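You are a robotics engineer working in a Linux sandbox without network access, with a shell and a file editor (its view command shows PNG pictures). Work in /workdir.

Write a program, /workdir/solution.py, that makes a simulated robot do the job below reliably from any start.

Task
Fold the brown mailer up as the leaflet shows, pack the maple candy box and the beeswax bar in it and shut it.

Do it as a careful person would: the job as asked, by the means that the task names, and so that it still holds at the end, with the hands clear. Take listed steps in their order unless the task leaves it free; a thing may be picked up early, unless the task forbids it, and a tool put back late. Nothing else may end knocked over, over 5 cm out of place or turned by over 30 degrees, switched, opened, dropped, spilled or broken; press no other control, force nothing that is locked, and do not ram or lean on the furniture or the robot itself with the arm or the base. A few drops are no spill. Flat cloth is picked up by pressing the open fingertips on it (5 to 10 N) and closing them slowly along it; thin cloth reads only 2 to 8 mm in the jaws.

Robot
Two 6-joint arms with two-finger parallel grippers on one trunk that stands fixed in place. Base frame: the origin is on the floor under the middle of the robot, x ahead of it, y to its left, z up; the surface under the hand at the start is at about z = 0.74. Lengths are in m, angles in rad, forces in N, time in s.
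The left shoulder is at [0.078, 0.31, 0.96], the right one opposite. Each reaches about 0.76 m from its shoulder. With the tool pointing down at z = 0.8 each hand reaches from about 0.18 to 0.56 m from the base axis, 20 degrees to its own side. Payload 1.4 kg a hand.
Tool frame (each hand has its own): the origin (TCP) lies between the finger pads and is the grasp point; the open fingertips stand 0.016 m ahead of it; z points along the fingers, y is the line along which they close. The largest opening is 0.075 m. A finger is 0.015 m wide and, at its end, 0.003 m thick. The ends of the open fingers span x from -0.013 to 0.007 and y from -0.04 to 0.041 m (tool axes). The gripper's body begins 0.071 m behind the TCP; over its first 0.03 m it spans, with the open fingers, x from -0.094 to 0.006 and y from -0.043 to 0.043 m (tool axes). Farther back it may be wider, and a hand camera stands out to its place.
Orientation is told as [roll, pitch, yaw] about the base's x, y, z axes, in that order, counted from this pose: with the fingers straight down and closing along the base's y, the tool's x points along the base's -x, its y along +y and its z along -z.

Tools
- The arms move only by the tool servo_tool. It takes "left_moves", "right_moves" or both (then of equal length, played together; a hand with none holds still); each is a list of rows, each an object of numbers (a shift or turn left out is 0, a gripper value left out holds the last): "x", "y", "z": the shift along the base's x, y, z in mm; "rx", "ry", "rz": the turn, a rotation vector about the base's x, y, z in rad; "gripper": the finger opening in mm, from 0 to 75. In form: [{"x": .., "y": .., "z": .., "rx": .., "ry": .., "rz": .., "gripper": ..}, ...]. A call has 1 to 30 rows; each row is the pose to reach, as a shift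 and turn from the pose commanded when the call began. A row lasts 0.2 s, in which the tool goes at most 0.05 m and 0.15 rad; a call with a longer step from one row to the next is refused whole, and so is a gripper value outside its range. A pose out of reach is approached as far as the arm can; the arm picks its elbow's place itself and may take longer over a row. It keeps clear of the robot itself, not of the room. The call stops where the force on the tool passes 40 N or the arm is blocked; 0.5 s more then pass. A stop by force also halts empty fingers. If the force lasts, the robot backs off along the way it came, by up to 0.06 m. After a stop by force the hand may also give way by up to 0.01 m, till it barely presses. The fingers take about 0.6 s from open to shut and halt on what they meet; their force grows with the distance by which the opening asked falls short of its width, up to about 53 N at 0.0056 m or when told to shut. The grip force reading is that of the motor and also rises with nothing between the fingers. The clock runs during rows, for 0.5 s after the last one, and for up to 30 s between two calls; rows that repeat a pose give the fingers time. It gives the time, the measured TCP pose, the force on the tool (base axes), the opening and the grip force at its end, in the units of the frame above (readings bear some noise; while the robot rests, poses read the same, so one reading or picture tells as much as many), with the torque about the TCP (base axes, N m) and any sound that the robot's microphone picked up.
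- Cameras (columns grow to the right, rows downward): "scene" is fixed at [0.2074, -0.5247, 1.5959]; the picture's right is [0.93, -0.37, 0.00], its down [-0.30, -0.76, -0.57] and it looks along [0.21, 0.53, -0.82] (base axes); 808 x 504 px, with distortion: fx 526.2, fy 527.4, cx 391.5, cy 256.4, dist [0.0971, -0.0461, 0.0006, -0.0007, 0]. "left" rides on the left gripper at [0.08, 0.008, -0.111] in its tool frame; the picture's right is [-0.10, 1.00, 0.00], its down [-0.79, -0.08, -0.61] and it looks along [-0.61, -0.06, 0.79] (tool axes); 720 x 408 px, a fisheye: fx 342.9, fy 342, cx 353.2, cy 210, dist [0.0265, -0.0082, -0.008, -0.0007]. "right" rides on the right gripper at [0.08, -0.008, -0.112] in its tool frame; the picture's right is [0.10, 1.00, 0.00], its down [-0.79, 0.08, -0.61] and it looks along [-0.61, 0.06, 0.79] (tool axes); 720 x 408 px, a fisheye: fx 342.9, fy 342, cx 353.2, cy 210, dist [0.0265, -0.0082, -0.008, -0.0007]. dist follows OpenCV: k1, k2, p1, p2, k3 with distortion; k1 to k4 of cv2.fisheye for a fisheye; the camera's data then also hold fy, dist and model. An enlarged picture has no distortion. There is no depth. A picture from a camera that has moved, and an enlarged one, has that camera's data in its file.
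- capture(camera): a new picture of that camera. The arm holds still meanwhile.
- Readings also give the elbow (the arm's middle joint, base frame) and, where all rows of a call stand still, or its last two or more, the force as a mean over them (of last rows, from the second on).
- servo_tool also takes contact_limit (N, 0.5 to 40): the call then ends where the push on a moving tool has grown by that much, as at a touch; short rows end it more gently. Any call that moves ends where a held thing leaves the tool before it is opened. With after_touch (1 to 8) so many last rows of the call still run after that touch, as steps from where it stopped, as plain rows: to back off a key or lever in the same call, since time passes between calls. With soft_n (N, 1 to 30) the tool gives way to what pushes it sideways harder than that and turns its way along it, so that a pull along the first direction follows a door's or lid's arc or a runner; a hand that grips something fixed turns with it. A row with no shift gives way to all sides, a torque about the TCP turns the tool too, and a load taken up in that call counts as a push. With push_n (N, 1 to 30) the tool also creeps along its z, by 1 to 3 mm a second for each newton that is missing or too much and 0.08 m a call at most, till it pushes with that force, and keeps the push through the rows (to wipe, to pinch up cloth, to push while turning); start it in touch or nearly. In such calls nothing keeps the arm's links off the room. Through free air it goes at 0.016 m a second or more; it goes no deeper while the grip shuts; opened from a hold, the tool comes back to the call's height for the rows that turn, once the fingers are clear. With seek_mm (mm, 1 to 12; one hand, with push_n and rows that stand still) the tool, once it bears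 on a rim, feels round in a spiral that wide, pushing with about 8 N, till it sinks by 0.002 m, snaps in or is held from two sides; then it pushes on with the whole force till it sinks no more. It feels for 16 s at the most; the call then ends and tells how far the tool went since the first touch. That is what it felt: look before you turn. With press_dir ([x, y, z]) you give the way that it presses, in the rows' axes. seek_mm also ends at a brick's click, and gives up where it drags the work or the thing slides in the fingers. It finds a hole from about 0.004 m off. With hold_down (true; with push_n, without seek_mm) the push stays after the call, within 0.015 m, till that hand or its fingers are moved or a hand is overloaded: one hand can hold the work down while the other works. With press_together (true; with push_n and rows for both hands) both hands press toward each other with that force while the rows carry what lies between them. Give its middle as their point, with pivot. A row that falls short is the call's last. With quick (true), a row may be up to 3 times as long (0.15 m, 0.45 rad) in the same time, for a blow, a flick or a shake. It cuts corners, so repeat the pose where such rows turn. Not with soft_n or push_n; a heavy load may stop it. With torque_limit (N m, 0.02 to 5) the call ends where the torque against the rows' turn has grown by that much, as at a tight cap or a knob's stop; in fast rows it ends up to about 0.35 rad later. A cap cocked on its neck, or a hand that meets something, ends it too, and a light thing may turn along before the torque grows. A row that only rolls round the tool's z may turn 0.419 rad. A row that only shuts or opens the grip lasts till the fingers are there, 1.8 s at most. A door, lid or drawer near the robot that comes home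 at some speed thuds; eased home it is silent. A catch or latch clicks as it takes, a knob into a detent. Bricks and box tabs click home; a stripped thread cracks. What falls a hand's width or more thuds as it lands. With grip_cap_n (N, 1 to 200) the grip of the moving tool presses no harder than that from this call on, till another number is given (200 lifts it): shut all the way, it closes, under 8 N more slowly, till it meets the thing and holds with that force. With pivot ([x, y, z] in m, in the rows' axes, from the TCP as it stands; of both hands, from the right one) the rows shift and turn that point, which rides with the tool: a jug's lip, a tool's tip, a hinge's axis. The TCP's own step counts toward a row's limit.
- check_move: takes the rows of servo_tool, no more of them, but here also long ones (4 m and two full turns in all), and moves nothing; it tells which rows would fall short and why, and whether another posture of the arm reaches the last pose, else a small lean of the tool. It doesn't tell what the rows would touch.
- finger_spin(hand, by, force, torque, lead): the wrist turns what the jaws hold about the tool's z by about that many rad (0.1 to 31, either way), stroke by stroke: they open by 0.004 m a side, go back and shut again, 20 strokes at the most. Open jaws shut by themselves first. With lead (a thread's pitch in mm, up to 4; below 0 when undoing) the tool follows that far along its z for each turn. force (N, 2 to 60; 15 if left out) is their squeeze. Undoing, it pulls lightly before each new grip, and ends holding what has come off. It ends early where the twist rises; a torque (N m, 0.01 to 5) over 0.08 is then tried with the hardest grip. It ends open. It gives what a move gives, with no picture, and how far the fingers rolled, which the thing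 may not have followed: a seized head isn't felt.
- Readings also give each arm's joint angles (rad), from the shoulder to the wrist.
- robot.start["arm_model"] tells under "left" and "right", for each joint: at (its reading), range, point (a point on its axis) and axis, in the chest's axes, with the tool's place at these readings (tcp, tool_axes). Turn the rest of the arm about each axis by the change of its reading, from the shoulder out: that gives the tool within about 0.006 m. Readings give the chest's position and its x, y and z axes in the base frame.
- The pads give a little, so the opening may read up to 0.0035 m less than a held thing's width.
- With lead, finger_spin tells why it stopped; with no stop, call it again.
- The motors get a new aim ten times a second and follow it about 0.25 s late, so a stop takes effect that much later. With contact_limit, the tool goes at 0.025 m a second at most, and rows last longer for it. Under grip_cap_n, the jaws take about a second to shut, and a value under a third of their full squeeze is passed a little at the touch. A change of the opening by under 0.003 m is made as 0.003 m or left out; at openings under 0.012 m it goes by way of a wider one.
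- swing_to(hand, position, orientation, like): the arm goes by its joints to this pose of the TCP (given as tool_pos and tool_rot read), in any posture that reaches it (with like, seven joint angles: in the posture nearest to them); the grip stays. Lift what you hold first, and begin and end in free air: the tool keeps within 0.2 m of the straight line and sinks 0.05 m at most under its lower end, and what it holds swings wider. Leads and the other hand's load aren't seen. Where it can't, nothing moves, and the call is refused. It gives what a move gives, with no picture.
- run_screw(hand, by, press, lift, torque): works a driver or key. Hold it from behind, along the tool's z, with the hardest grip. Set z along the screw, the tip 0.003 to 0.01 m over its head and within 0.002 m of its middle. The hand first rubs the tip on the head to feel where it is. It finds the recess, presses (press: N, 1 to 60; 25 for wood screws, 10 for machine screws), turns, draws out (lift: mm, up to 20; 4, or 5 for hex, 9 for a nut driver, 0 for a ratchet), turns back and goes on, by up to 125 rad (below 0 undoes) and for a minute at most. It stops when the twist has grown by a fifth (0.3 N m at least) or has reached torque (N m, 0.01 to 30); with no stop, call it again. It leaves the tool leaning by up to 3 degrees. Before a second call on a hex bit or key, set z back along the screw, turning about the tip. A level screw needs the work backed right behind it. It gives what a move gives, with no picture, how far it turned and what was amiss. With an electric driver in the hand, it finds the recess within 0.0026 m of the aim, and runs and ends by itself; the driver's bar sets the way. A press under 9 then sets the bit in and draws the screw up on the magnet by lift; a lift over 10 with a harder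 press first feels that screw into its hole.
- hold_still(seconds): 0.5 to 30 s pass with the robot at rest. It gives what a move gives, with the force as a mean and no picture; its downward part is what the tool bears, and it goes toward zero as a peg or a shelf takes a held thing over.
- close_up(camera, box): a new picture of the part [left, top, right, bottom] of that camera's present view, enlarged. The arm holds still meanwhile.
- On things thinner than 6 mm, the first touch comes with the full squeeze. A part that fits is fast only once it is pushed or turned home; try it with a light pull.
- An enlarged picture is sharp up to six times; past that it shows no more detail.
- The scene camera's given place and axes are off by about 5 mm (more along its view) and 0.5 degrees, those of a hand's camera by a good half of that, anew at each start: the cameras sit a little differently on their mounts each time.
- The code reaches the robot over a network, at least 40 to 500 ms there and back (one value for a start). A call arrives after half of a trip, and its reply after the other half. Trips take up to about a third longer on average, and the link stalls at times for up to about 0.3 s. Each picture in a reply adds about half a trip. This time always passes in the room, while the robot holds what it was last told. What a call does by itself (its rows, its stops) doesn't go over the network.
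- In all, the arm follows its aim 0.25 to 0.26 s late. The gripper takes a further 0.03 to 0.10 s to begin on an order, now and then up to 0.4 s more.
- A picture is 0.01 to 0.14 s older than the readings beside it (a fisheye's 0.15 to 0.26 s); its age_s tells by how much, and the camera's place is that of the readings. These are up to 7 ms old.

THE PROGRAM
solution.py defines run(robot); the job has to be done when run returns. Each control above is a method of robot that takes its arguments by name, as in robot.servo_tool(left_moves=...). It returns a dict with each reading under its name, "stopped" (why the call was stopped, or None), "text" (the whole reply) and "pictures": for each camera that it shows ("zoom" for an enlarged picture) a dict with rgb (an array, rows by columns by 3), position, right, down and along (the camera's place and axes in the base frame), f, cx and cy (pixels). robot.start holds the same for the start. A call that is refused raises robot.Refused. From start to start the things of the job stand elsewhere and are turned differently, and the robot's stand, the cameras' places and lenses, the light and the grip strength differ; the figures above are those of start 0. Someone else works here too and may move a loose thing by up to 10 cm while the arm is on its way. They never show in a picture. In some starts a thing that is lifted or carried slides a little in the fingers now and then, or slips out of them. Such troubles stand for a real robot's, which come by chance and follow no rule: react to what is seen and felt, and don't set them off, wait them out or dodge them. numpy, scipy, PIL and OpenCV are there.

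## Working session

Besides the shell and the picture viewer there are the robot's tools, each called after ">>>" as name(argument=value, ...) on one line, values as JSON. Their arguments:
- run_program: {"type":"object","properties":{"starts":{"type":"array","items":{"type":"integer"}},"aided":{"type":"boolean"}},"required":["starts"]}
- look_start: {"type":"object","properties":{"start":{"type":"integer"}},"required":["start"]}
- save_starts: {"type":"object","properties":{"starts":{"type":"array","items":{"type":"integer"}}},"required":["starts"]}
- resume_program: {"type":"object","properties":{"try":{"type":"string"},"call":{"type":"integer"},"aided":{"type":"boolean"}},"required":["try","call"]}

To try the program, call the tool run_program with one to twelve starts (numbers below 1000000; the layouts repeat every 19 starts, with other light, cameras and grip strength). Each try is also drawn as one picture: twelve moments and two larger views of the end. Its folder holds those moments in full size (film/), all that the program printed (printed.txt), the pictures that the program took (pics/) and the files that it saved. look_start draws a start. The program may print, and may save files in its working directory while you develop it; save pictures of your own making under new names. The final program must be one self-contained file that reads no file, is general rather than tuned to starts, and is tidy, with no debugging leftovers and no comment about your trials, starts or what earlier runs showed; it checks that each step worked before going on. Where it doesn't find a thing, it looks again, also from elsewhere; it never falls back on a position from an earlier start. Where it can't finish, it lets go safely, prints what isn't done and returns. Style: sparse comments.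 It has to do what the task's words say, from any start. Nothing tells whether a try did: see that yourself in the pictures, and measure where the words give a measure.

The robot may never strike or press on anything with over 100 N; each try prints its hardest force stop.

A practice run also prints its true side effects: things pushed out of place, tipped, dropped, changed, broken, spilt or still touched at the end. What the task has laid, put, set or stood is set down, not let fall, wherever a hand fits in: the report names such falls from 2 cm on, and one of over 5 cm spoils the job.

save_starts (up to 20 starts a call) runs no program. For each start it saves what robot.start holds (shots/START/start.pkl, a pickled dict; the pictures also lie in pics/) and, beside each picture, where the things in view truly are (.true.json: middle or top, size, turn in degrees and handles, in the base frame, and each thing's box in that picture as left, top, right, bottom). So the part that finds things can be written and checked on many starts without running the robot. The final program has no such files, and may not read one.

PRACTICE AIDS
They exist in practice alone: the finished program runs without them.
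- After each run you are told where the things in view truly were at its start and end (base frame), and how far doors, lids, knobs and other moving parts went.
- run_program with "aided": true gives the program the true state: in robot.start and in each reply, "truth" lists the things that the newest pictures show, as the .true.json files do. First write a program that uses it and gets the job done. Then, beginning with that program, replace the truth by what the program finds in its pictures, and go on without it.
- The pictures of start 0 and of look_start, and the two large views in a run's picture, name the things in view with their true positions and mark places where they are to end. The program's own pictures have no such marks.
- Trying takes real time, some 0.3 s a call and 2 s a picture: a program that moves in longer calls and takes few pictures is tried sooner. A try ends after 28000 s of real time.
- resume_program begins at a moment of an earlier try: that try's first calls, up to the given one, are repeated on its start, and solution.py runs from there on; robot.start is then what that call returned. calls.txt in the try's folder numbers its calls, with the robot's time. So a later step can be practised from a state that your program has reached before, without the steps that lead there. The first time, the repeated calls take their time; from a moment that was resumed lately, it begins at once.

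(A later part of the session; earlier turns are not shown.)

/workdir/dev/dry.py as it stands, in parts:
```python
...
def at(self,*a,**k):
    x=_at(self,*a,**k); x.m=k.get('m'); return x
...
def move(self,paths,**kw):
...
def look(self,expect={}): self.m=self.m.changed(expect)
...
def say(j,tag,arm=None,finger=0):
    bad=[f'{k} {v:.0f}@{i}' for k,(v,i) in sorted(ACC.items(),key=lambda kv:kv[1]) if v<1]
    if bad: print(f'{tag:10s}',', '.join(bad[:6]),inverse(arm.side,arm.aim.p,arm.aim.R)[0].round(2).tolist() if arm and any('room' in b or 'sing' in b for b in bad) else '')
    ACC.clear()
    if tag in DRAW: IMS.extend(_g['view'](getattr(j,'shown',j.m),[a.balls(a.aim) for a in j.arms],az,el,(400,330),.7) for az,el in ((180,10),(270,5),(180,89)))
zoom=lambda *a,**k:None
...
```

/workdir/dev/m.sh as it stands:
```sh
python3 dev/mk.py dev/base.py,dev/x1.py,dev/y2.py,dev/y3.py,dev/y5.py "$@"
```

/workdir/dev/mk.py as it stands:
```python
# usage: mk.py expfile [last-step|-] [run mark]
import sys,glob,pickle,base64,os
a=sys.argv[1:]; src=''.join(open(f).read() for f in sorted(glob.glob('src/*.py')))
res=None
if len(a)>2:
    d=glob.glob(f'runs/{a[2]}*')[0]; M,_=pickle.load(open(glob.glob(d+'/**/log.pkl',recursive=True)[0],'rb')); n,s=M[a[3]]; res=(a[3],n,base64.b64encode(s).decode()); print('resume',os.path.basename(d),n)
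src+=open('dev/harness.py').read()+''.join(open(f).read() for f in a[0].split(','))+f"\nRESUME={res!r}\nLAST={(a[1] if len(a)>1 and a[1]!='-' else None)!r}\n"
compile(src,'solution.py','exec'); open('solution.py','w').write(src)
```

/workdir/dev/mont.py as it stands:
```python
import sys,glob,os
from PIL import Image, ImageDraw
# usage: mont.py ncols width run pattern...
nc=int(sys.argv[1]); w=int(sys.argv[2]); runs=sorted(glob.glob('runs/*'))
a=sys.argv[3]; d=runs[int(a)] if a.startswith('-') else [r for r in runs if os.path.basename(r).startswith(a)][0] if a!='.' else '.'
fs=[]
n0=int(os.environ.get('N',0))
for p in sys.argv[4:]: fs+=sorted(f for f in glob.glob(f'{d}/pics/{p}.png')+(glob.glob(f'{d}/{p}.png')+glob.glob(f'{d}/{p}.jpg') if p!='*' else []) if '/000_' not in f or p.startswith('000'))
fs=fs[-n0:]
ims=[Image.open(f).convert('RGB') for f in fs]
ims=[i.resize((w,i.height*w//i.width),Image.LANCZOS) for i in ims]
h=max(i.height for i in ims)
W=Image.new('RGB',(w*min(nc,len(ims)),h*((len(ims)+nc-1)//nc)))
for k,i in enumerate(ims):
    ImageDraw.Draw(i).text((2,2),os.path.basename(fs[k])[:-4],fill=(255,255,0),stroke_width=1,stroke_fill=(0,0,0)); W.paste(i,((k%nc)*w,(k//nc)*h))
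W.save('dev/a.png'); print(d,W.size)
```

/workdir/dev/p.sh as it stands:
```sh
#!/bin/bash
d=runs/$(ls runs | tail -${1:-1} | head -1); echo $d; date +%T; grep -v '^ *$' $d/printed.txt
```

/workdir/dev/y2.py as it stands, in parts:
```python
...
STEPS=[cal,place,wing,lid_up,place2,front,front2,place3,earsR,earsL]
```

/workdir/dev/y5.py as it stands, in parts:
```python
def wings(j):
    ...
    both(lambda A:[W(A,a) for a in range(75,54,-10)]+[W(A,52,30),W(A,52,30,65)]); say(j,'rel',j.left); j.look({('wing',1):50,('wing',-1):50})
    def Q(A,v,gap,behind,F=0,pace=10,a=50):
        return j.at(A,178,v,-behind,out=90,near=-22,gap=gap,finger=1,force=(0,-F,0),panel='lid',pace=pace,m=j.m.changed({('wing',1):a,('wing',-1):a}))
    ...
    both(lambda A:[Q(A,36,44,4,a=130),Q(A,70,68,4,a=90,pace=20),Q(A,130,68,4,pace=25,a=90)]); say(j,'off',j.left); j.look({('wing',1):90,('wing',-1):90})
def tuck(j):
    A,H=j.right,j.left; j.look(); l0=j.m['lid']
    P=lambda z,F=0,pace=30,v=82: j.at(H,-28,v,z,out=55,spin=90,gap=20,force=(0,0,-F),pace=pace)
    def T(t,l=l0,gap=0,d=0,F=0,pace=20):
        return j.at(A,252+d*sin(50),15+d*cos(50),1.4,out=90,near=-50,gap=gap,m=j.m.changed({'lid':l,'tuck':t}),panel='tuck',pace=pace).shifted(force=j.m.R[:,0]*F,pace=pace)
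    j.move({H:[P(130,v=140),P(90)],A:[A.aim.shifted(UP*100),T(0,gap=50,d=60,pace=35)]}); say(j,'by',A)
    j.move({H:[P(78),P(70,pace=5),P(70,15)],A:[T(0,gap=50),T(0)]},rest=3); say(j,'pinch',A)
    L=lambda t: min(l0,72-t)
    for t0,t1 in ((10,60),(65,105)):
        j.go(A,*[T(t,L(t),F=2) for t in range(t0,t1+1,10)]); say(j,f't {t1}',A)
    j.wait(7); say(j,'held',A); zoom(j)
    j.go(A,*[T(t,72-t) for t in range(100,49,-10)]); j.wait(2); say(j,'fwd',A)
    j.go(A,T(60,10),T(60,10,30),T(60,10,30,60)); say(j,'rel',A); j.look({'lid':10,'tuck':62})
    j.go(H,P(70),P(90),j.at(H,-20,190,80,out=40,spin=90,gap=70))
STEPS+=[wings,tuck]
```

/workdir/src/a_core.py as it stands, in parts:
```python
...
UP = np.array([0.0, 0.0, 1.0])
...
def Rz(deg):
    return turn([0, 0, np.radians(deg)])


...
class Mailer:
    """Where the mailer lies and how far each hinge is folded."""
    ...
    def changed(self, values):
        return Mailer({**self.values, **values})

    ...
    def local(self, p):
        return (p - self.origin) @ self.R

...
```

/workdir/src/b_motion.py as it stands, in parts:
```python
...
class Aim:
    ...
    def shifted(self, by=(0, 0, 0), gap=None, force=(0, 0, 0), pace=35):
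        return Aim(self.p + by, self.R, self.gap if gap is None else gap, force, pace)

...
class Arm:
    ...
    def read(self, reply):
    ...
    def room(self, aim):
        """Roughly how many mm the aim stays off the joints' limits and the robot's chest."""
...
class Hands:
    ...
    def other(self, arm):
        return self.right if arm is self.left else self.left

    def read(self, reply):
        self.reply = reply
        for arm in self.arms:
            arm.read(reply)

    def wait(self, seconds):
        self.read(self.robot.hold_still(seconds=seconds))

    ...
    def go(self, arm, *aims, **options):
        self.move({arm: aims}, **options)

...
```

View /workdir/dev/a.png

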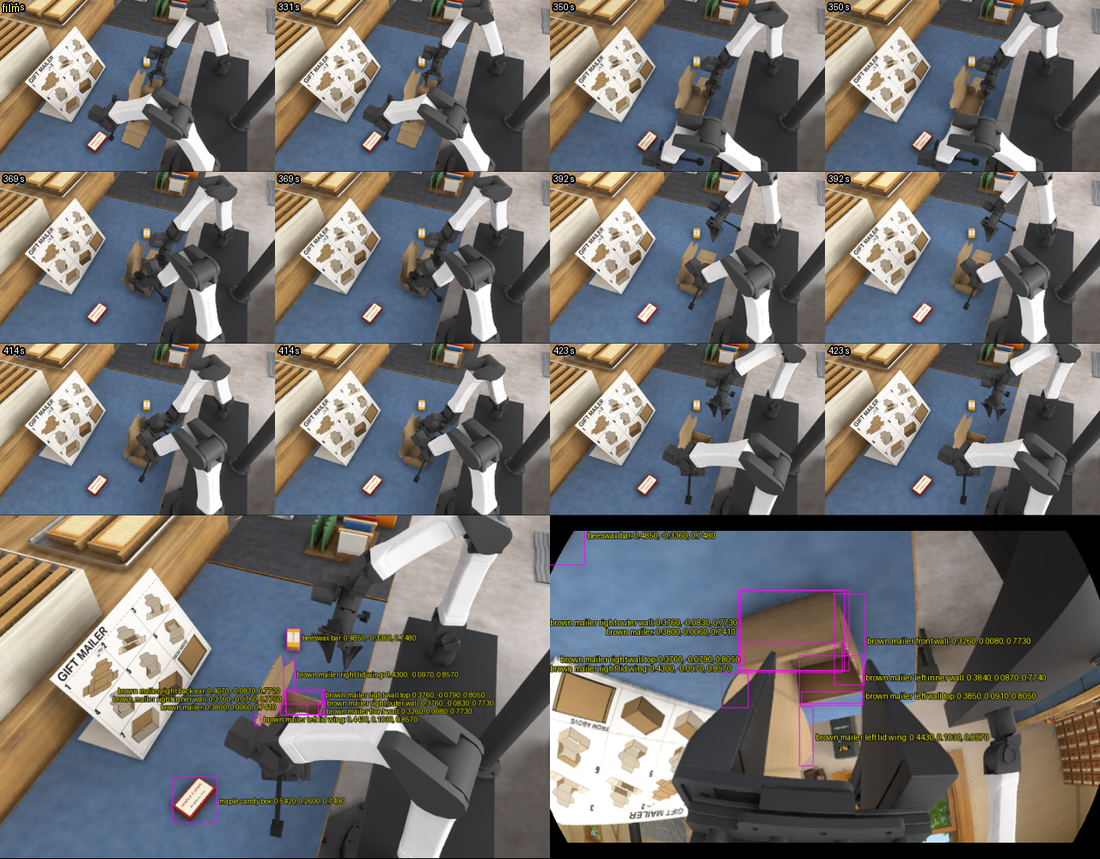

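```bash
cd /workdir && cat > dev/y4.py <<'EOF'
ITEM={1:('maple candy box',54),-1:('beeswax bar',40)}
def true_item(j,side):
    t=j.robot.T[ITEM[side][0]]; x0,y0,dx,dy,da=j.gauge; p=Rz(da)@(np.array(t['centre'])*1000-[x0,y0,0])+[x0+dx,y0+dy,0]
    return Mailer(dict(x=p[0],y=p[1],yaw=t['yaw']+da))
def pack1(j,A):
    it=true_item(j,A.side); w=ITEM[A.side][1]; H=j.other(A)
    G=lambda m,z,gap=75,**kw: j.at(A,-6,0,z,near=25,gap=gap,m=m,**kw)
    it=max((it.changed({'yaw':it['yaw']+d}) for d in (0,180)),key=lambda m:A.room(G(m,4)))
    j.move({A:[j.at(A,-40,220,130,near=10,gap=75),G(it,70)],H:[j.at(H,-40,220,130,out=35,spin=70,gap=75)]})
    j.go(A,G(it,30,pace=20),G(it,4,pace=10)); say(j,'at',A)
    j.go(A,G(it,4,0),grip_cap_n=10,rest=5); say(j,'grip',A); j.look()
    v=30 if A.side>0 else 35
    P=lambda v,z,gap=0,out=-7,**kw: j.at(A,-6,v,z,near=25,out=out,gap=gap,**kw)
    j.go(A,G(it,25,0,pace=12),P(170,25,out=0),P(150,88),P(v-9,88,pace=20),carrying=True,rest=1); say(j,'over',A); j.robot.capture(camera=A.name)
    j.go(A,P(v-2,25,pace=12),P(v,9,pace=5),carrying=True,rest=1); say(j,'down',A)
    j.go(A,P(v,9,w+7),rest=2,grip_cap_n=200); j.go(A,P(v-10,88,w+7,pace=15),P(170,110,w+7)); say(j,'out',A)
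    t=j.robot.T[ITEM[A.side][0]]; print(t, j.m.local(true_item(j,A.side).origin))
def pack(j):
    pack1(j,j.left); pack1(j,j.right)
STEPS+=[pack]
EOF
python3 - <<'EOF'
s=open('/workdir/dev/y5.py').read()
i=s.index("    def Q(A,v,gap"); k=s.index("def tuck(j):")
new='''def hold_wall(j,H):
    P=lambda z,F=0,pace=30,v=82: j.at(H,-28,v,z,out=55,spin=90,gap=20,force=(0,0,-F),pace=pace)
    j.go(H,P(130,v=170),P(90,v=100),P(78),P(70,pace=5),P(70,15))
def crease(j,A):
    H=j.other(A); j.look(); hold_wall(j,H); say(j,'hold',H); j.look()
    def Q(v,gap,behind,F=0,pace=10,a=50):
        return j.at(A,178,v,-behind,out=90,near=-22,gap=gap,finger=1,force=(0,-F,0),panel='lid',pace=pace,m=j.m.changed({('wing',A.side):a}))
    j.go(A,Q(140,34,7,pace=30).shifted(UP*50),Q(130,34,7,pace=25),Q(102,34,7)); say(j,'ready',A)
    j.go(A,Q(78,42,5,2,a=90)); say(j,'90',A); j.go(A,Q(55,42,2,3,a=120)); say(j,'120',A)
    j.go(A,Q(40,36,0,2,a=140),Q(34,32,0,1.5,a=145),Q(34,26,0,1,a=153),rest=3); say(j,'153',A); j.wait(7); say(j,'held',A); zoom(j)
    j.go(A,Q(36,44,4,a=130),Q(70,68,4,a=90,pace=20),Q(130,68,4,pace=25,a=90)); say(j,'off',A); j.look({('wing',A.side):90})
    j.go(H,H.aim.shifted(),H.aim.shifted(UP*15),j.at(H,-20,190,110,out=55,spin=90,gap=20))
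def creaseL(j): crease(j,j.left)
def creaseR(j): crease(j,j.right)
'''
s=s[:i]+new+s[k:]
s=s.replace("STEPS+=[wings,tuck]","STEPS+=[wings,creaseL,creaseR,tuck]")
open('/workdir/dev/y5.py','w').write(s)
EOF
sed -i 's#dev/y3.py,#dev/y3.py,dev/y4.py,#' dev/m.sh; dev/m.sh - 074 rollR && python3 dev/dry.py
```

```text
resume 074_start4 178
-- pack
over       l:body/Lw -10@1 
{'name': 'maple candy box', 'centre': [0.542, 0.26, 0.749], 'size': [0.092, 0.054, 0.018], 'yaw': -105.0, 'tilt': 0, 'foot_top_z': [0.74, 0.758]} [148.5 262.1   0. ]
over       r:body/Rw -2@2, r:room -1@1 [0.83, 0.57, 1.65, 0.73, 1.98, 0.82]
{'name': 'beeswax bar', 'centre': [0.485, -0.336, 0.748], 'size': [0.086, 0.04, 0.017], 'yaw': 107.0, 'tilt': 0, 'foot_top_z': [0.74, 0.757]} [ 122.8 -336.     0. ]
-- wings
pinch      l:Lw -1@1, r:Rw -1@1 
85         l:Lw -4@0, r:Rw -3@0 
rel        l:Lw -1@1, r:Rw -1@1 
-- creaseL
hold       r:body/Rw 1@3 
153        l:body/tuck -4@2, l:lid -0@0, l:tuck -0@0, l:Lw 0@2 
off        l:Lw -5@1, l:body/tuck -1@0 
end        r:body/Rw 1@0 
-- creaseR
153        r:body/tuck -4@2, r:lid -0@0, r:tuck -0@0, r:Rw 0@2 
off        r:Rw -5@1, r:body/tuck -1@0 
-- tuck
pinch      r:tuck -1@1 
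t 60       r:tuck -4@0 
t 105      r:tuck -7@4, r:lid -7@4, r:body/Rw -3@4 
fwd        r:tuck -5@0, r:lid -3@0, r:body/Rw -0@0 
```

```bash
cd /workdir && sed -i 's/P(170,25,out=0),P(150,88)/P(215,25,out=0),P(190,88)/' dev/y4.py && dev/m.sh - 074 rollR
```

```text
resume 074_start4 178
```

>>> resume_program(try="074_start4", call=178, aided=true)

```text
start 4: the program ran to its end; ended at 458 s after 11 calls; force stops 0; side effects: gift candy broken; gift wax is still touched; maple candy box was let fall 3 cm into its place; picture: runs/076_start4/film.png
truly, at the start (base frame, m): brown mailer middle [0.419, 0.02, 0.741], turned -72.0 degrees; maple candy box middle [0.542, 0.26, 0.749], turned -105.0 degrees; brown mailer inside top [0.423, 0.021, 0.743], turned -72.0 degrees; beeswax bar middle [0.485, -0.336, 0.748], turned 107.0 degrees; brown mailer right front ear middle [0.372, -0.109, 0.741], turned to -0.0 degrees (shut 90.0, open 0.0); brown mailer front wall middle [0.338, -0.006, 0.741], turned to 0.0 degrees (shut 90.0, open 0.0); brown mailer right outer wall middle [0.455, -0.094, 0.741], turned to -0.0 degrees (shut 90.0, open 0.0); brown mailer right wall top middle [0.466, -0.128, 0.741], turned to 0.0 degrees (shut 90.0, open 0.0); brown mailer right inner wall middle [0.476, -0.16, 0.741], turned to 0.0 degrees (shut 90.0, open 0.0); brown mailer left front ear middle [0.306, 0.098, 0.741], turned to -0.0 degrees (shut 90.0, open 0.0); brown mailer right back ear middle [0.532, -0.058, 0.741], turned to 0.0 degrees (shut 90.0, open 0.0); brown mailer back wall middle [0.5, 0.046, 0.741], turned to -0.0 degrees (shut 90.0, open 0.0); brown mailer left outer wall middle [0.382, 0.134, 0.741], turned to -0.0 degrees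 (shut 90.0, open 0.0); brown mailer left inner wall middle [0.361, 0.2, 0.741], turned to 0.0 degrees (shut 90.0, open 0.0); brown mailer left wall top middle [0.372, 0.167, 0.741], turned to 0.0 degrees (shut 90.0, open 0.0); brown mailer right lid wing middle [0.611, -0.024, 0.741], turned to 0.0 degrees (shut 90.0, open 0.0)
truly, at the end (base frame, m): brown mailer middle [0.284, -0.052, 0.742], turned -77.0 degrees; maple candy box middle [0.378, 0.027, 0.749], turned 174.0 degrees; brown mailer inside top [0.288, -0.051, 0.743], turned -77.0 degrees; beeswax bar middle [0.483, -0.336, 0.749], turned 107.0 degrees; brown mailer left lid wing middle [0.282, 0.05, 0.847], turned to -1.1 degrees (shut 90.0, open 0.0); brown mailer left wall top middle [0.265, 0.031, 0.804], turned to 95.0 degrees (shut 90.0, open 0.0); brown mailer right back ear middle [0.333, -0.128, 0.771], turned to 89.5 degrees (shut 90.0, open 0.0); brown mailer left outer wall middle [0.264, 0.034, 0.773], turned to 89.6 degrees (shut 90.0, open 0.0); brown mailer right lid wing middle [0.328, -0.144, 0.847], turned to -3.1 degrees (shut 90.0, open 0.0); brown mailer right outer wall middle [0.305, -0.138, 0.773], turned to 89.6 degrees (shut 90.0, open 0.0); brown mailer right inner wall middle [0.303, -0.131, 0.774], turned to 90.0 degrees (shut 90.0, open 0.0); brown mailer right wall top middle [0.304, -0.135, 0.805], turned to 89.4 degrees (shut 90.0, open 0.0); brown mailer right front ear middle [0.274, -0.142, 0.772], turned to 89.5 degrees (shut 90.0, open 0.0); brown mailer lid middle [0.305, -0.047, 0.846], turned to 36.6 degrees (shut 90.0, open 0.0); brown mailer back wall middle [0.336, -0.04, 0.773], turned to 91.0 degrees (shut 90.0, open 0.0); brown mailer tuck flap middle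 [0.257, -0.058, 0.91], turned to 0.1 degrees (shut 90.0, open 0.0)
truly, parts that move: brown mailer right front ear turns from 90 (shut) to 0 (open) degrees: -0 at the start, -0 to 89.5 on the way, 89.5 at the end; brown mailer front wall turns from 90 (shut) to 0 (open) degrees: 0 at the start, 0 to 89 on the way, 89 at the end; brown mailer right outer wall turns from 90 (shut) to 0 (open) degrees: -0 at the start, -0 to 89.6 on the way, 89.6 at the end; brown mailer right wall top turns from 90 (shut) to 0 (open) degrees: 0 at the start, 0 to 89.4 on the way, 89.4 at the end; brown mailer right inner wall turns from 90 (shut) to 0 (open) degrees: 0 at the start, 0 to 98.8 on the way, 90 at the end; brown mailer left front ear turns from 90 (shut) to 0 (open) degrees: -0 at the start, -0 to -0 on the way, -0 at the end; brown mailer right back ear turns from 90 (shut) to 0 (open) degrees: 0 at the start, 0 to 89.5 on the way, 89.5 at the end; brown mailer back wall turns from 90 (shut) to 0 (open) degrees: -0 at the start, -0 to 91.1 on the way, 91 at the end
```

```bash
cd /workdir && dev/p.sh | grep -v tight | cut -c1-200; N=6 python3 dev/mont.py 3 480 -1 '*'
```

```text
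runs/076_start4
13:14:50
180   430s at         l [148.  261.1   1.8] e[-0.  -0.2 -2.2] F[-0.9  0.   1. ] g73 | 380,6,0,-3d,t0 front=89 back=89? lid=-3 Lfe=90? Lbe=90? Lo=90 Lt=89 Li=90 Rfe=90 Rbe=90 Ro=90 Rt=80 Ri=99 Rw=11
181   433s grip       l [149.  261.    1.9] e[ 1.  -0.3 -2.1] F[ 0.8 -1.   1.7] g53 | 380,6,0,-3d,t0 
182   439s over       l [-8.1 21.6 83.1] e[-2.1  0.6 -4.9] F[-0.9  2.7 -0.4] g53 | 297,-59,0,41d,t0 back=91 lid=5 Lw=4
184   442s down       l [-14.4  16.2  48.3] e[ -8.4 -13.8  39.3] F[-0.6 -0.1 27.7] g53 | 289,-62,1,37d,t0 Lw=9
   !! 185 ['heard: crack']
186   447s out        l [ -7.4 172.  110.5] e[-1.4  2.   0.5] F[ 1.4 -1.7 -1.3] g61 | 284,-52,1,13d,t0 lid=37 Lt=95 Li=84 Lw=-1 Rt=89 Ri=90 Rw=-3
{'name': 'maple candy box', 'centre': [0.378, 0.027, 0.749], 'size': [0.092, 0.054, 0.018], 'yaw': 174.0, 'tilt': 0, 'foot_top_z': [0.74, 0.758]} [-3.1 20.9  0. ]
188   454s at         r [118.8 331.3   3. ] e[-1.9  0.9 -1. ] F[0.2 0.1 2.4] g75 | 284,-52,1,13d,t0 
189   458s grip       r [121.9 332.1   2.6] e[ 1.1  1.7 -1.4] F[-0.1  1.1  0.5] g40 | 284,-52,1,13d,t0 
 pack1(j,j.right)
                     ~~~~~^^^^^^^^^^^
  File "solution.py", line 856, in pack1
    j.go(A,G(it,25,0,pace=12),P(215,25,out=0),P(190,88),P(v-9,88,pace=20),carrying=True,rest=1); say(j,'over',A); j.robot.capture(camera=A.name)
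    ~~~~^^^^^^^^^^^^^^^^^^^^^^^^^^^^^^^^^^^^^^^^^^^^^^^^^^^^^^^^^^^^^^^^^^^^^^^^^^^^^^^^^^^^^^^
  File "solution.py", line 666, in go
    super().go(arm,*aims,**kw)
    ~~~~~~~~~~^^^^^^^^^^^^^^^^
  File "solution.py", line 335, in go
    self.move({arm: aims}, **options)
    ~~~~~~~~~^^^^^^^^^^^^^^^^^^^^^^^^
  File "solution.py", line 672, in move
    if r[0]<0: raise Trouble('no room')
               ^^^^^^^^^^^^^^^^^^^^^^^^
<run_path>.Trouble: no room
189   458s failed     | 284,-52,1,13d,t0 
real 51
runs/076_start4 (480, 272)
```

View /workdir/dev/a.png

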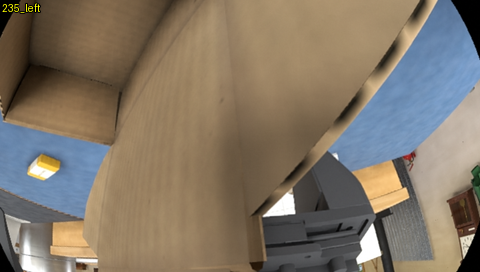

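```bash
cd /workdir && sed -i 's/P(215,25,out=0),P(190,88)/P(300,25,out=0),P(190,88)/; s/P(v,9,w+7),rest=2,grip_cap_n=200); j.go(A,P(v-10,88,w+7,pace=15),P(170,110,w+7))/P(v,9,w+7),rest=2); j.go(A,P(v-10,88,w+7,pace=15)); j.go(A,P(170,110,w+7),grip_cap_n=200)/' dev/y4.py && dev/m.sh - 074 rollR
```

```text
resume 074_start4 178
```

>>> resume_program(try="074_start4", call=178, aided=true)

```text
start 4: the program ran to its end; ended at 475 s after 18 calls; force stops 0; side effects: none; picture: runs/077_start4/film.png
truly, at the start (base frame, m): brown mailer middle [0.419, 0.02, 0.741], turned -72.0 degrees; maple candy box middle [0.542, 0.26, 0.749], turned -105.0 degrees; brown mailer inside top [0.423, 0.021, 0.743], turned -72.0 degrees; beeswax bar middle [0.485, -0.336, 0.748], turned 107.0 degrees; brown mailer right front ear middle [0.372, -0.109, 0.741], turned to -0.0 degrees (shut 90.0, open 0.0); brown mailer front wall middle [0.338, -0.006, 0.741], turned to 0.0 degrees (shut 90.0, open 0.0); brown mailer right outer wall middle [0.455, -0.094, 0.741], turned to -0.0 degrees (shut 90.0, open 0.0); brown mailer right wall top middle [0.466, -0.128, 0.741], turned to 0.0 degrees (shut 90.0, open 0.0); brown mailer right inner wall middle [0.476, -0.16, 0.741], turned to 0.0 degrees (shut 90.0, open 0.0); brown mailer left front ear middle [0.306, 0.098, 0.741], turned to -0.0 degrees (shut 90.0, open 0.0); brown mailer right back ear middle [0.532, -0.058, 0.741], turned to 0.0 degrees (shut 90.0, open 0.0); brown mailer back wall middle [0.5, 0.046, 0.741], turned to -0.0 degrees (shut 90.0, open 0.0); brown mailer left outer wall middle [0.382, 0.134, 0.741], turned to -0.0 degrees (shut 90.0, open 0.0); brown mailer left inner wall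 middle [0.361, 0.2, 0.741], turned to 0.0 degrees (shut 90.0, open 0.0); brown mailer left wall top middle [0.372, 0.167, 0.741], turned to 0.0 degrees (shut 90.0, open 0.0); brown mailer right lid wing middle [0.611, -0.024, 0.741], turned to 0.0 degrees (shut 90.0, open 0.0)
truly, at the end (base frame, m): brown mailer middle [0.193, -0.304, 0.795], turned -82.0 degrees; maple candy box middle [0.378, 0.037, 0.749], turned 177.0 degrees; beeswax bar middle [0.483, -0.34, 0.748], turned 108.0 degrees; brown mailer tuck flap middle [0.387, -0.278, 0.742], turned to 0.9 degrees (shut 90.0, open 0.0); brown mailer lid middle [0.308, -0.289, 0.742], turned to -0.6 degrees (shut 90.0, open 0.0); brown mailer front wall middle [0.224, -0.3, 0.849], turned to 91.1 degrees (shut 90.0, open 0.0); brown mailer right wall top middle [0.268, -0.38, 0.796], turned to 80.6 degrees (shut 90.0, open 0.0); brown mailer right lid wing middle [0.322, -0.387, 0.745], turned to 8.7 degrees (shut 90.0, open 0.0); brown mailer left wall top middle [0.244, -0.211, 0.795], turned to 89.1 degrees (shut 90.0, open 0.0); brown mailer right inner wall middle [0.237, -0.38, 0.795], turned to 98.7 degrees (shut 90.0, open 0.0); brown mailer right outer wall middle [0.237, -0.388, 0.795], turned to 89.6 degrees (shut 90.0, open 0.0); brown mailer left lid wing middle [0.294, -0.189, 0.743], turned to 2.5 degrees (shut 90.0, open 0.0); brown mailer left front ear middle [0.211, -0.216, 0.825], turned to 89.5 degrees (shut 90.0, open 0.0); brown mailer back wall middle [0.225, -0.3, 0.742], turned to 90.3 degrees (shut 90.0, open 0.0); brown mailer left outer wall middle [0.213, -0.212, 0.795], turned to 89.6 degrees (shut 90.0, open 0.0)
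truly, parts that move: brown mailer right front ear turns from 90 (shut) to 0 (open) degrees: -0 at the start, -0 to 89.5 on the way, 89.5 at the end; brown mailer front wall turns from 90 (shut) to 0 (open) degrees: 0 at the start, 0 to 91.2 on the way, 91.1 at the end; brown mailer right outer wall turns from 90 (shut) to 0 (open) degrees: -0 at the start, -0 to 89.6 on the way, 89.6 at the end; brown mailer right wall top turns from 90 (shut) to 0 (open) degrees: 0 at the start, 0 to 80.6 on the way, 80.6 at the end; brown mailer right inner wall turns from 90 (shut) to 0 (open) degrees: 0 at the start, 0 to 98.8 on the way, 98.7 at the end; brown mailer left front ear turns from 90 (shut) to 0 (open) degrees: -0 at the start, -0 to 89.5 on the way, 89.5 at the end; brown mailer right back ear turns from 90 (shut) to 0 (open) degrees: 0 at the start, 0 to 89.5 on the way, 89.5 at the end; brown mailer back wall turns from 90 (shut) to 0 (open) degrees: -0 at the start, -0 to 90.3 on the way, 90.3 at the end
```

```bash
cd /workdir && dev/p.sh | grep -v tight | cut -c1-200; N=6 python3 dev/mont.py 3 480 -1 '*'
```

```text
runs/077_start4
13:16:47
180   430s at         l [148.  261.1   1.8] e[-0.  -0.2 -2.2] F[-0.9  0.   1. ] g73 | 380,6,0,-3d,t0 front=89 back=89? lid=-3 Lfe=90? Lbe=90? Lo=90 Lt=89 Li=90 Rfe=90 Rbe=90 Ro=90 Rt=80 Ri=99 Rw=11
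181   433s grip       l [149.  261.    1.9] e[ 1.  -0.3 -2.1] F[ 0.8 -1.   1.7] g53 | 380,6,0,-3d,t0 
182   439s over       l [-7.  19.8 84.7] e[-1.  -1.2 -3.3] F[-0.8  2.6 -0.4] g53 | 347,-118,0,-7d,t0 Lw=4
184   442s down       l [-9.4 31.2  7.3] e[-3.4  1.2 -1.7] F[0.5 0.3 0.9] g53 | 353,-115,0,-11d,t0 Lw=3
187   448s out        l [ -6.9 175.6 111.9] e[-0.9  5.6  1.9] F[ 1.9 -1.1  0.6] g61 | 357,-118,0,-12d,t0 
{'name': 'maple candy box', 'centre': [0.378, 0.037, 0.749], 'size': [0.092, 0.054, 0.018], 'yaw': 177.0, 'tilt': 0, 'foot_top_z': [0.74, 0.758]} [-3.6 30.9  0. ]
189   454s at         r [117.2 325.4  24.8] e[-3.5 -5.  20.8] F[-2.4  3.4 13.8] g75 | 412,-130,55,-11d,t90 front=91 lid=0
190   460s grip       r [118.  324.1  23.3] e[-2.7 -6.3 19.3] F[-2.5  2.6 13.9] g1 | 412,-130,54,-11d,t90 
191   466s over       r [-5.9 25.4 86.2] e[ 0.1 -0.6 -1.8] F[-1.6  1.7 -0.3] g1 | 193,-304,54,8d,t90 Rw=9
193   469s down       r [-7.3 35.3  8.5] e[-1.3  0.3 -0.5] F[0.  0.1 1.2] g1 | 193,-304,54,8d,t90 
196   475s out        r [ -6.1 172.1 109.7] e[-0.1  2.1 -0.3] F[ 0.8 -0.9 -0.2] g46 | 193,-304,54,8d,t90 
{'name': 'beeswax bar', 'centre': [0.483, -0.34, 0.748], 'size': [0.086, 0.04, 0.017], 'yaw': 108.0, 'tilt': 0, 'foot_top_z': [0.74, 0.757]} [ 109.8 -192.6    0. ]
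196   475s MARK pack  | 193,-304,54,8d,t90 front=91 back=90 Lfe=90 Lbe=90? Lo=90 Lt=89 Li=90? Lw=2 Rfe=90? Rbe=90? Ro=90 Rt=81 Ri=99 Rw=9
Traceback (most recent call last):
  File "solution.py", line 641, in run
    f(job); mark(job,f.__name__)
    ~^^^^^
  File "solution.py", line 869, in wings
    both(lambda A:[W(A,gap=50,d=60,pace=35)]); say(j,'by')
    ~~~~^^^^^^^^^^^^^^^^^^^^^^^^^^^^^^^^^^^^^
  File "solution.py", line 868, in <lambda>
    both=lambda f,**kw: j.move({A:f(A) for A in j.arms},**kw)
                        ~~~~~~^^^^^^^^^^^^^^^^^^^^^^^^^^^^^^^
  File "solution.py", line 672, in move
    if r[0]<0: raise Trouble('no room')
               ^^^^^^^^^^^^^^^^^^^^^^^^
<run_path>.Trouble: no room
196   475s failed     | 193,-304,54,8d,t90 
real 70
runs/077_start4 (960, 272)
```

View /workdir/dev/a.png

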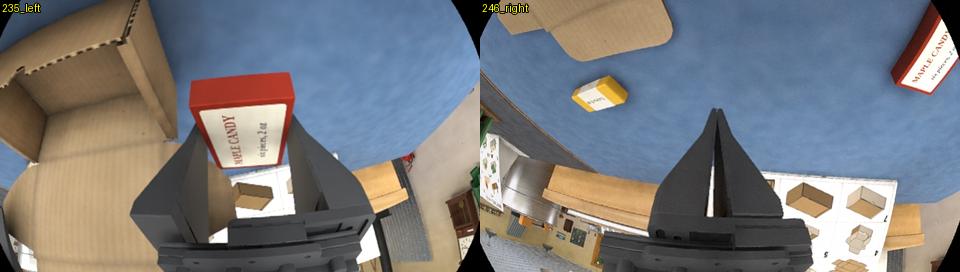

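```bash
cd /workdir && ls runs/077_start4/film; python3 dev/mont.py 2 640 -1 'film/0[6-9]*'
```

```text
00_420s.png
01_420s.png
02_442s.png
03_442s.png
04_442s.png
05_442s.png
06_466s.png
07_466s.png
08_466s.png
09_466s.png
10_475s.png
11_475s.png
runs/077_start4 (1280, 800)
```

View /workdir/dev/a.png

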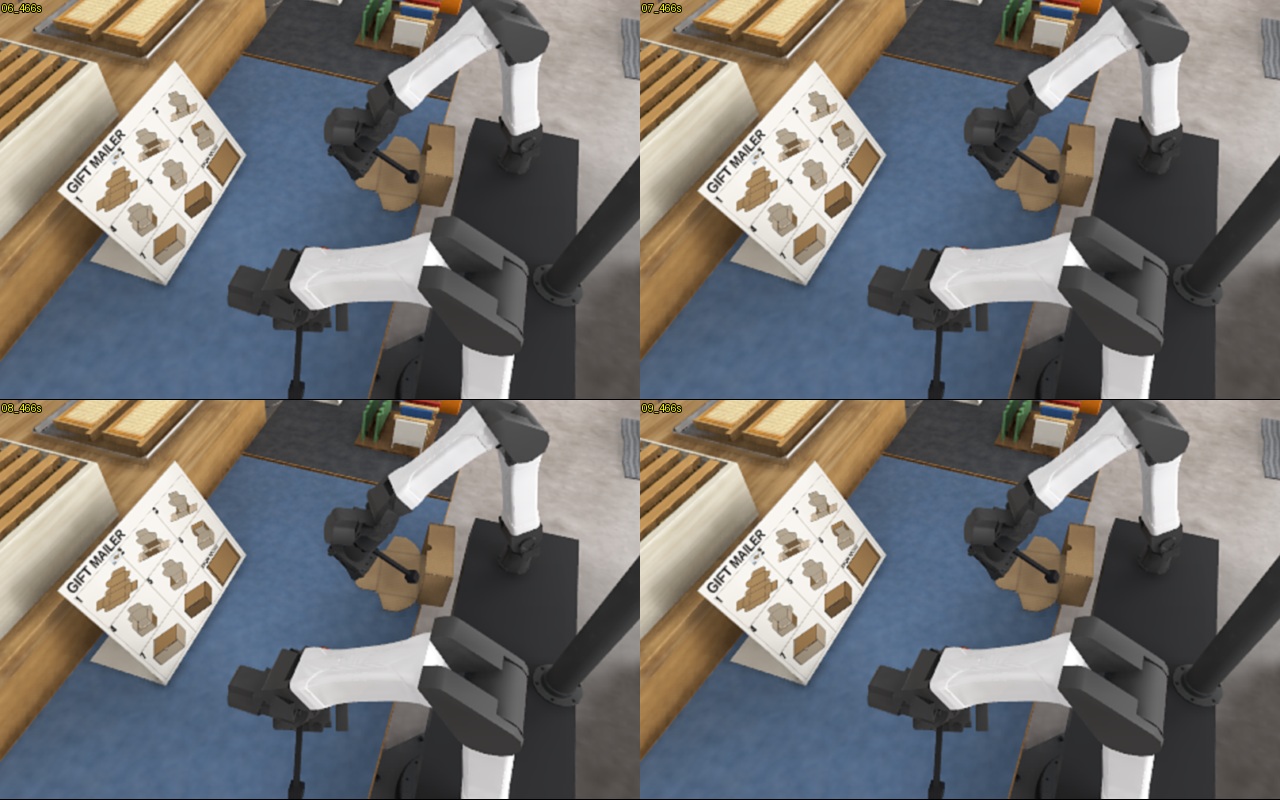

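```bash
cd /workdir && sed -i 's/P(300,25,out=0),P(190,88)/G(it.changed({"y":360*A.side}),25,0),P(350,25,out=0),P(190,88)/' dev/y4.py && dev/m.sh - 074 rollR
```

```text
resume 074_start4 178
```

>>> resume_program(try="074_start4", call=178, aided=true)

```text
start 4: the program ran to its end; ended at 572 s after 52 calls; force stops 0; side effects: none; picture: runs/078_start4/film.png
truly, at the start (base frame, m): brown mailer middle [0.419, 0.02, 0.741], turned -72.0 degrees; maple candy box middle [0.542, 0.26, 0.749], turned -105.0 degrees; brown mailer inside top [0.423, 0.021, 0.743], turned -72.0 degrees; beeswax bar middle [0.485, -0.336, 0.748], turned 107.0 degrees; brown mailer right front ear middle [0.372, -0.109, 0.741], turned to -0.0 degrees (shut 90.0, open 0.0); brown mailer front wall middle [0.338, -0.006, 0.741], turned to 0.0 degrees (shut 90.0, open 0.0); brown mailer right outer wall middle [0.455, -0.094, 0.741], turned to -0.0 degrees (shut 90.0, open 0.0); brown mailer right wall top middle [0.466, -0.128, 0.741], turned to 0.0 degrees (shut 90.0, open 0.0); brown mailer right inner wall middle [0.476, -0.16, 0.741], turned to 0.0 degrees (shut 90.0, open 0.0); brown mailer left front ear middle [0.306, 0.098, 0.741], turned to -0.0 degrees (shut 90.0, open 0.0); brown mailer right back ear middle [0.532, -0.058, 0.741], turned to 0.0 degrees (shut 90.0, open 0.0); brown mailer back wall middle [0.5, 0.046, 0.741], turned to -0.0 degrees (shut 90.0, open 0.0); brown mailer left outer wall middle [0.382, 0.134, 0.741], turned to -0.0 degrees (shut 90.0, open 0.0); brown mailer left inner wall middle [0.361, 0.2, 0.741], turned to 0.0 degrees (shut 90.0, open 0.0); brown mailer left wall top middle [0.372, 0.167, 0.741], turned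 to 0.0 degrees (shut 90.0, open 0.0); brown mailer right lid wing middle [0.611, -0.024, 0.741], turned to 0.0 degrees (shut 90.0, open 0.0)
truly, at the end (base frame, m): brown mailer middle [0.381, 0.006, 0.741], turned -92.0 degrees; maple candy box middle [0.379, 0.038, 0.752], turned 178.0 degrees; brown mailer inside top [0.385, 0.006, 0.743], turned -92.0 degrees; beeswax bar middle [0.376, -0.03, 0.751], turned 179.0 degrees; brown mailer tuck flap middle [0.402, 0.005, 0.922], turned to 55.9 degrees (shut 90.0, open 0.0); brown mailer right lid wing middle [0.405, -0.072, 0.855], turned to 90.5 degrees (shut 90.0, open 0.0); brown mailer left wall top middle [0.384, 0.091, 0.805], turned to 89.1 degrees (shut 90.0, open 0.0); brown mailer left outer wall middle [0.384, 0.094, 0.773], turned to 89.6 degrees (shut 90.0, open 0.0); brown mailer left lid wing middle [0.409, 0.082, 0.855], turned to 90.0 degrees (shut 90.0, open 0.0); brown mailer left inner wall middle [0.384, 0.087, 0.774], turned to 90.3 degrees (shut 90.0, open 0.0); brown mailer lid middle [0.43, 0.005, 0.857], turned to 3.9 degrees (shut 90.0, open 0.0); brown mailer right wall top middle [0.379, -0.079, 0.805], turned to 80.7 degrees (shut 90.0, open 0.0); brown mailer right front ear middle [0.349, -0.078, 0.772], turned to 89.5 degrees (shut 90.0, open 0.0); brown mailer right inner wall middle [0.379, -0.075, 0.775], turned to 98.6 degrees (shut 90.0, open 0.0); brown mailer right outer wall middle [0.379, -0.083, 0.773], turned to 89.6 degrees (shut 90.0, open 0.0); brown mailer front wall middle [0.327, 0.007, 0.773], turned to 89.5 degrees (shut 90.0, open 0.0)
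truly, parts that move: brown mailer right front ear turns from 90 (shut) to 0 (open) degrees: -0 at the start, -0 to 89.5 on the way, 89.5 at the end; brown mailer front wall turns from 90 (shut) to 0 (open) degrees: 0 at the start, 0 to 89.5 on the way, 89.5 at the end; brown mailer right outer wall turns from 90 (shut) to 0 (open) degrees: -0 at the start, -0 to 90.4 on the way, 89.6 at the end; brown mailer right wall top turns from 90 (shut) to 0 (open) degrees: 0 at the start, 0 to 80.7 on the way, 80.7 at the end; brown mailer right inner wall turns from 90 (shut) to 0 (open) degrees: 0 at the start, 0 to 98.8 on the way, 98.6 at the end; brown mailer left front ear turns from 90 (shut) to 0 (open) degrees: -0 at the start, -0 to 90 on the way, 90 at the end; brown mailer right back ear turns from 90 (shut) to 0 (open) degrees: 0 at the start, 0 to 90 on the way, 89.5 at the end; brown mailer back wall turns from 90 (shut) to 0 (open) degrees: -0 at the start, -0 to 90.9 on the way, 90.8 at the end
```

```bash
cd /workdir && dev/p.sh | grep -v tight | cut -c1-200; N=6 python3 dev/mont.py 3 480 -1 '*'
```

```text
runs/078_start4
13:21:10
180   429s at         l [148.2 260.7   1.8] e[ 0.3 -0.6 -2.2] F[-0.7  0.1  0.5] g73 | 380,6,0,-3d,t0 front=89 back=89? lid=-3 Lfe=90? Lbe=90? Lo=90 Lt=89 Li=90 Rfe=90 Rbe=90 Ro=90 Rt=80 Ri=99 Rw=11
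181   433s grip       l [149.2 261.    1.8] e[ 1.2 -0.3 -2.2] F[ 1.3 -1.7  3.9] g54 | 380,6,0,-3d,t0 
183   441s over       l [-8.3 21.2 85.8] e[-2.3  0.2 -2.2] F[-1.6  2.3 -0.9] g53 | 380,6,0,-3d,t0 
185   444s down       l [-8.7 31.   8.8] e[-2.7  1.  -0.2] F[-1.5  0.6  0.5] g53 | 380,6,0,-3d,t0 
188   449s out        l [ -5.8 175.3 111.5] e[0.2 5.3 1.5] F[ 1.4 -1.2  0.6] g61 | 381,5,0,-3d,t0 
{'name': 'maple candy box', 'centre': [0.379, 0.037, 0.752], 'size': [0.092, 0.054, 0.018], 'yaw': 177.0, 'tilt': 0, 'foot_top_z': [0.743, 0.761]} [-2.6 30.9  0. ]
190   456s at         r [119.5 332.1   3.4] e[-1.2  1.7 -0.6] F[-0.3 -0.6  1.8] g75 | 381,5,0,-3d,t0 
191   460s grip       r [120.7 333.1   2.6] e[-0.   2.7 -1.4] F[-1.3  0.5  0.3] g40 | 381,5,0,-3d,t0 
192   467s over       r [-7.9 25.6 84.9] e[-1.9 -0.4 -3.1] F[-2.1  1.8 -1.4] g40 | 381,5,0,-3d,t0 
194   470s down       r [-7.6 35.7  7.6] e[-1.6  0.7 -1.4] F[-0.9 -0.  -0.2] g40 | 381,5,0,-3d,t0 
197   475s out        r [ -5.9 169.8 110.1] e[ 0.1 -0.2  0.1] F[ 1.2 -0.6  0.1] g47 | 381,5,0,-3d,t0 
{'name': 'beeswax bar', 'centre': [0.374, -0.03, 0.751], 'size': [0.086, 0.04, 0.017], 'yaw': 178.0, 'tilt': 0, 'foot_top_z': [0.743, 0.76]} [ -5.2 -35.3   0. ]
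197   475s MARK pack  | 381,5,0,-3d,t0 front=89 back=89 lid=-3 Lfe=90? Lbe=90? Lo=90 Lt=89 Li=90 Rfe=90? Rbe=90? Ro=90 Rt=80 Ri=99 Rw=11
198   478s by         | 381,5,0,-3d,t0 
199   481s pinch      l [ 57.4 109.9 124.2] e[-0.8 -0.1 -3.1] F[0.3 0.5 1.3] g2 | 381,5,1,-3d,t0 
200   485s 85         l [ 22.5  81.2 127.1] e[-3.5  1.3 -2.2] F[-0.4  1.8 -0.1] g2 | 381,3,1,0d,t0 Lw=81 Rw=86
202   496s rel        l [  3.8 122.4 182.5] e[ 0.7 -0.6  1.8] F[ 0.7 -0.2 -0.5] g30 | 382,6,0,-1d,t0 Lw=46 Rw=50
202   496s MARK wings | 382,6,0,-1d,t0 front=89 back=90 lid=-4 Lfe=90? Lbe=90? Lo=90 Lt=89 Li=90 Lw=46 Rfe=90? Rbe=90? Ro=90 Rt=80 Ri=99 Rw=50
203   500s hold       r [-29.3  82.2  69.8] e[-1.3  0.2 -0.2] F[-1.   1.3 18.7] g20 | 382,6,0,-1d,t0 
204   504s ready      l [ 51.5 103.9 125.4] e[ 1.4  1.9 -0.4] F[2.7 1.8 0.2] g33 | 382,6,0,-1d,t0 Lw=48
205   506s 90         l [ 44.9  79.  125.5] e[ 0.8  1.  -0.8] F[1.7 2.  0.7] g43 | 382,6,1,-1d,t0 lid=3 Lw=91
206   507s 120        l [ 38.2  50.7 128.7] e[-3.  -4.3  2.2] F[ 1.9  1.5 -0.6] g43 | 382,6,1,-1d,t0 lid=-3 Lw=125
207   509s 153        l [ 45.9  33.  127.6] e[-1.2 -1.   1.6] F[-3.2  1.7  1.1] g26 | 382,6,0,-1d,t0 Lw=153
208   516s held       l [ 46.1  33.  127.6] e[-1.1 -1.   1.5] F[-2.5  0.6  1.6] g26 | 382,6,0,-1d,t0 
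210   518s off        l [ 31.7 130.7 127.1] e[ 1.5  0.7 -0.2] F[-2.6 -1.7 -0.2] g68 | 382,6,0,-1d,t0 Lw=90
211   521s MARK creaseL | 382,6,0,-1d,t0 front=90? back=90? lid=-3 Lfe=90 Lbe=90? Lo=90 Lt=89 Li=90 Lw=90 Rfe=90? Rbe=90 Ro=90 Rt=81 Ri=99 Rw=50
212   524s hold       l [-27.1  83.1  68.3] e[ 0.9  1.1 -1.7] F[ 0.8  2.5 19. ] g20 | 382,6,0,-1d,t0 
213   527s ready      r [ 47.8 102.3 127.6] e[-1.4  0.3  1.8] F[ 2.2  1.  -0.2] g34 | 382,6,0,-1d,t0 Rw=52
214   528s 90         r [ 42.7  78.9 127.6] e[-0.5  0.9  1.5] F[ 2.2  2.3 -1.1] g42 | 382,6,1,-1d,t0 lid=3 Rw=91
215   530s 120        r [ 36.5  51.4 130.8] e[-3.7 -3.6  4.4] F[ 1.3  1.4 -0.8] g43 | 382,6,1,-1d,t0 lid=-2 Rw=124
216   532s 153        r [ 44.3  34.5 127.8] e[-1.9  0.5  1.9] F[-2.8  1.3  0.4] g26 | 382,6,0,-1d,t0 Rw=153
217   539s held       r [ 44.4  34.4 127.8] e[-1.9  0.4  1.8] F[-2.   1.5  1.9] g26 | 382,6,0,-1d,t0 
219   541s off        r [ 36.2 129.7 125. ] e[ 6.9 -0.3 -2. ] F[-1.9 -0.5 -1.1] g68 | 382,6,0,-1d,t0 Rw=90
220   544s MARK creaseR | 382,6,0,-1d,t0 front=89? back=90? lid=-3 Lfe=90? Lbe=90? Lo=90 Lt=89 Li=90 Lw=90 Rfe=90 Rbe=90 Ro=90 Rt=81 Ri=99 Rw=90
221   546s by         r [ 69.7  42.4 248.9] e[  5.7 -11.2   3.9] F[-2.4  0.5 -1.9] g50 | 382,6,0,-1d,t0 
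222   549s pinch      r [ 60.5  16.2 197.4] e[-1.   1.2 -1.8] F[0.2 1.1 0.1] g2 | 382,6,1,-1d,t0 
223   553s t 60       r [ 33.8  16.7 184.1] e[-0.6  1.7 -1.4] F[-1.   0.3  1.9] g2 | 382,6,0,-1d,t0 tuck=58
224   555s t 105      r [ 82.7  16.8 162.6] e[0.9 1.8 1. ] F[-3.6  0.3  1.2] g2 | 382,6,0,-1d,t0 back=86 lid=-26 tuck=102
225   562s held       r [ 82.8  16.5 162.6] e[1.  1.5 1. ] F[-3.  -0.   1.3] g2 | 382,6,0,-1d,t0 
228   567s fwd        r [-11.   16.6 170.6] e[ 3.3  1.6 -0.1] F[0.8 1.  0.9] g2 | 382,6,1,-2d,t0 back=91 lid=19 tuck=52
229   569s rel        r [-35.7  54.4 193.6] e[0.5 0.9 0.2] F[ 1.4 -1.4 -1.9] g30 | 381,6,0,-2d,t0 lid=4 tuck=56
230   572s MARK tuck  | 381,6,0,-2d,t0 front=90 back=91? lid=4 tuck=56 Lfe=90? Lbe=90? Lo=90 Lt=89 Li=90 Lw=90 Rfe=90 Rbe=90? Ro=90 Rt=81 Ri=99 Rw=90
real 202
runs/078_start4 (1440, 602)
```

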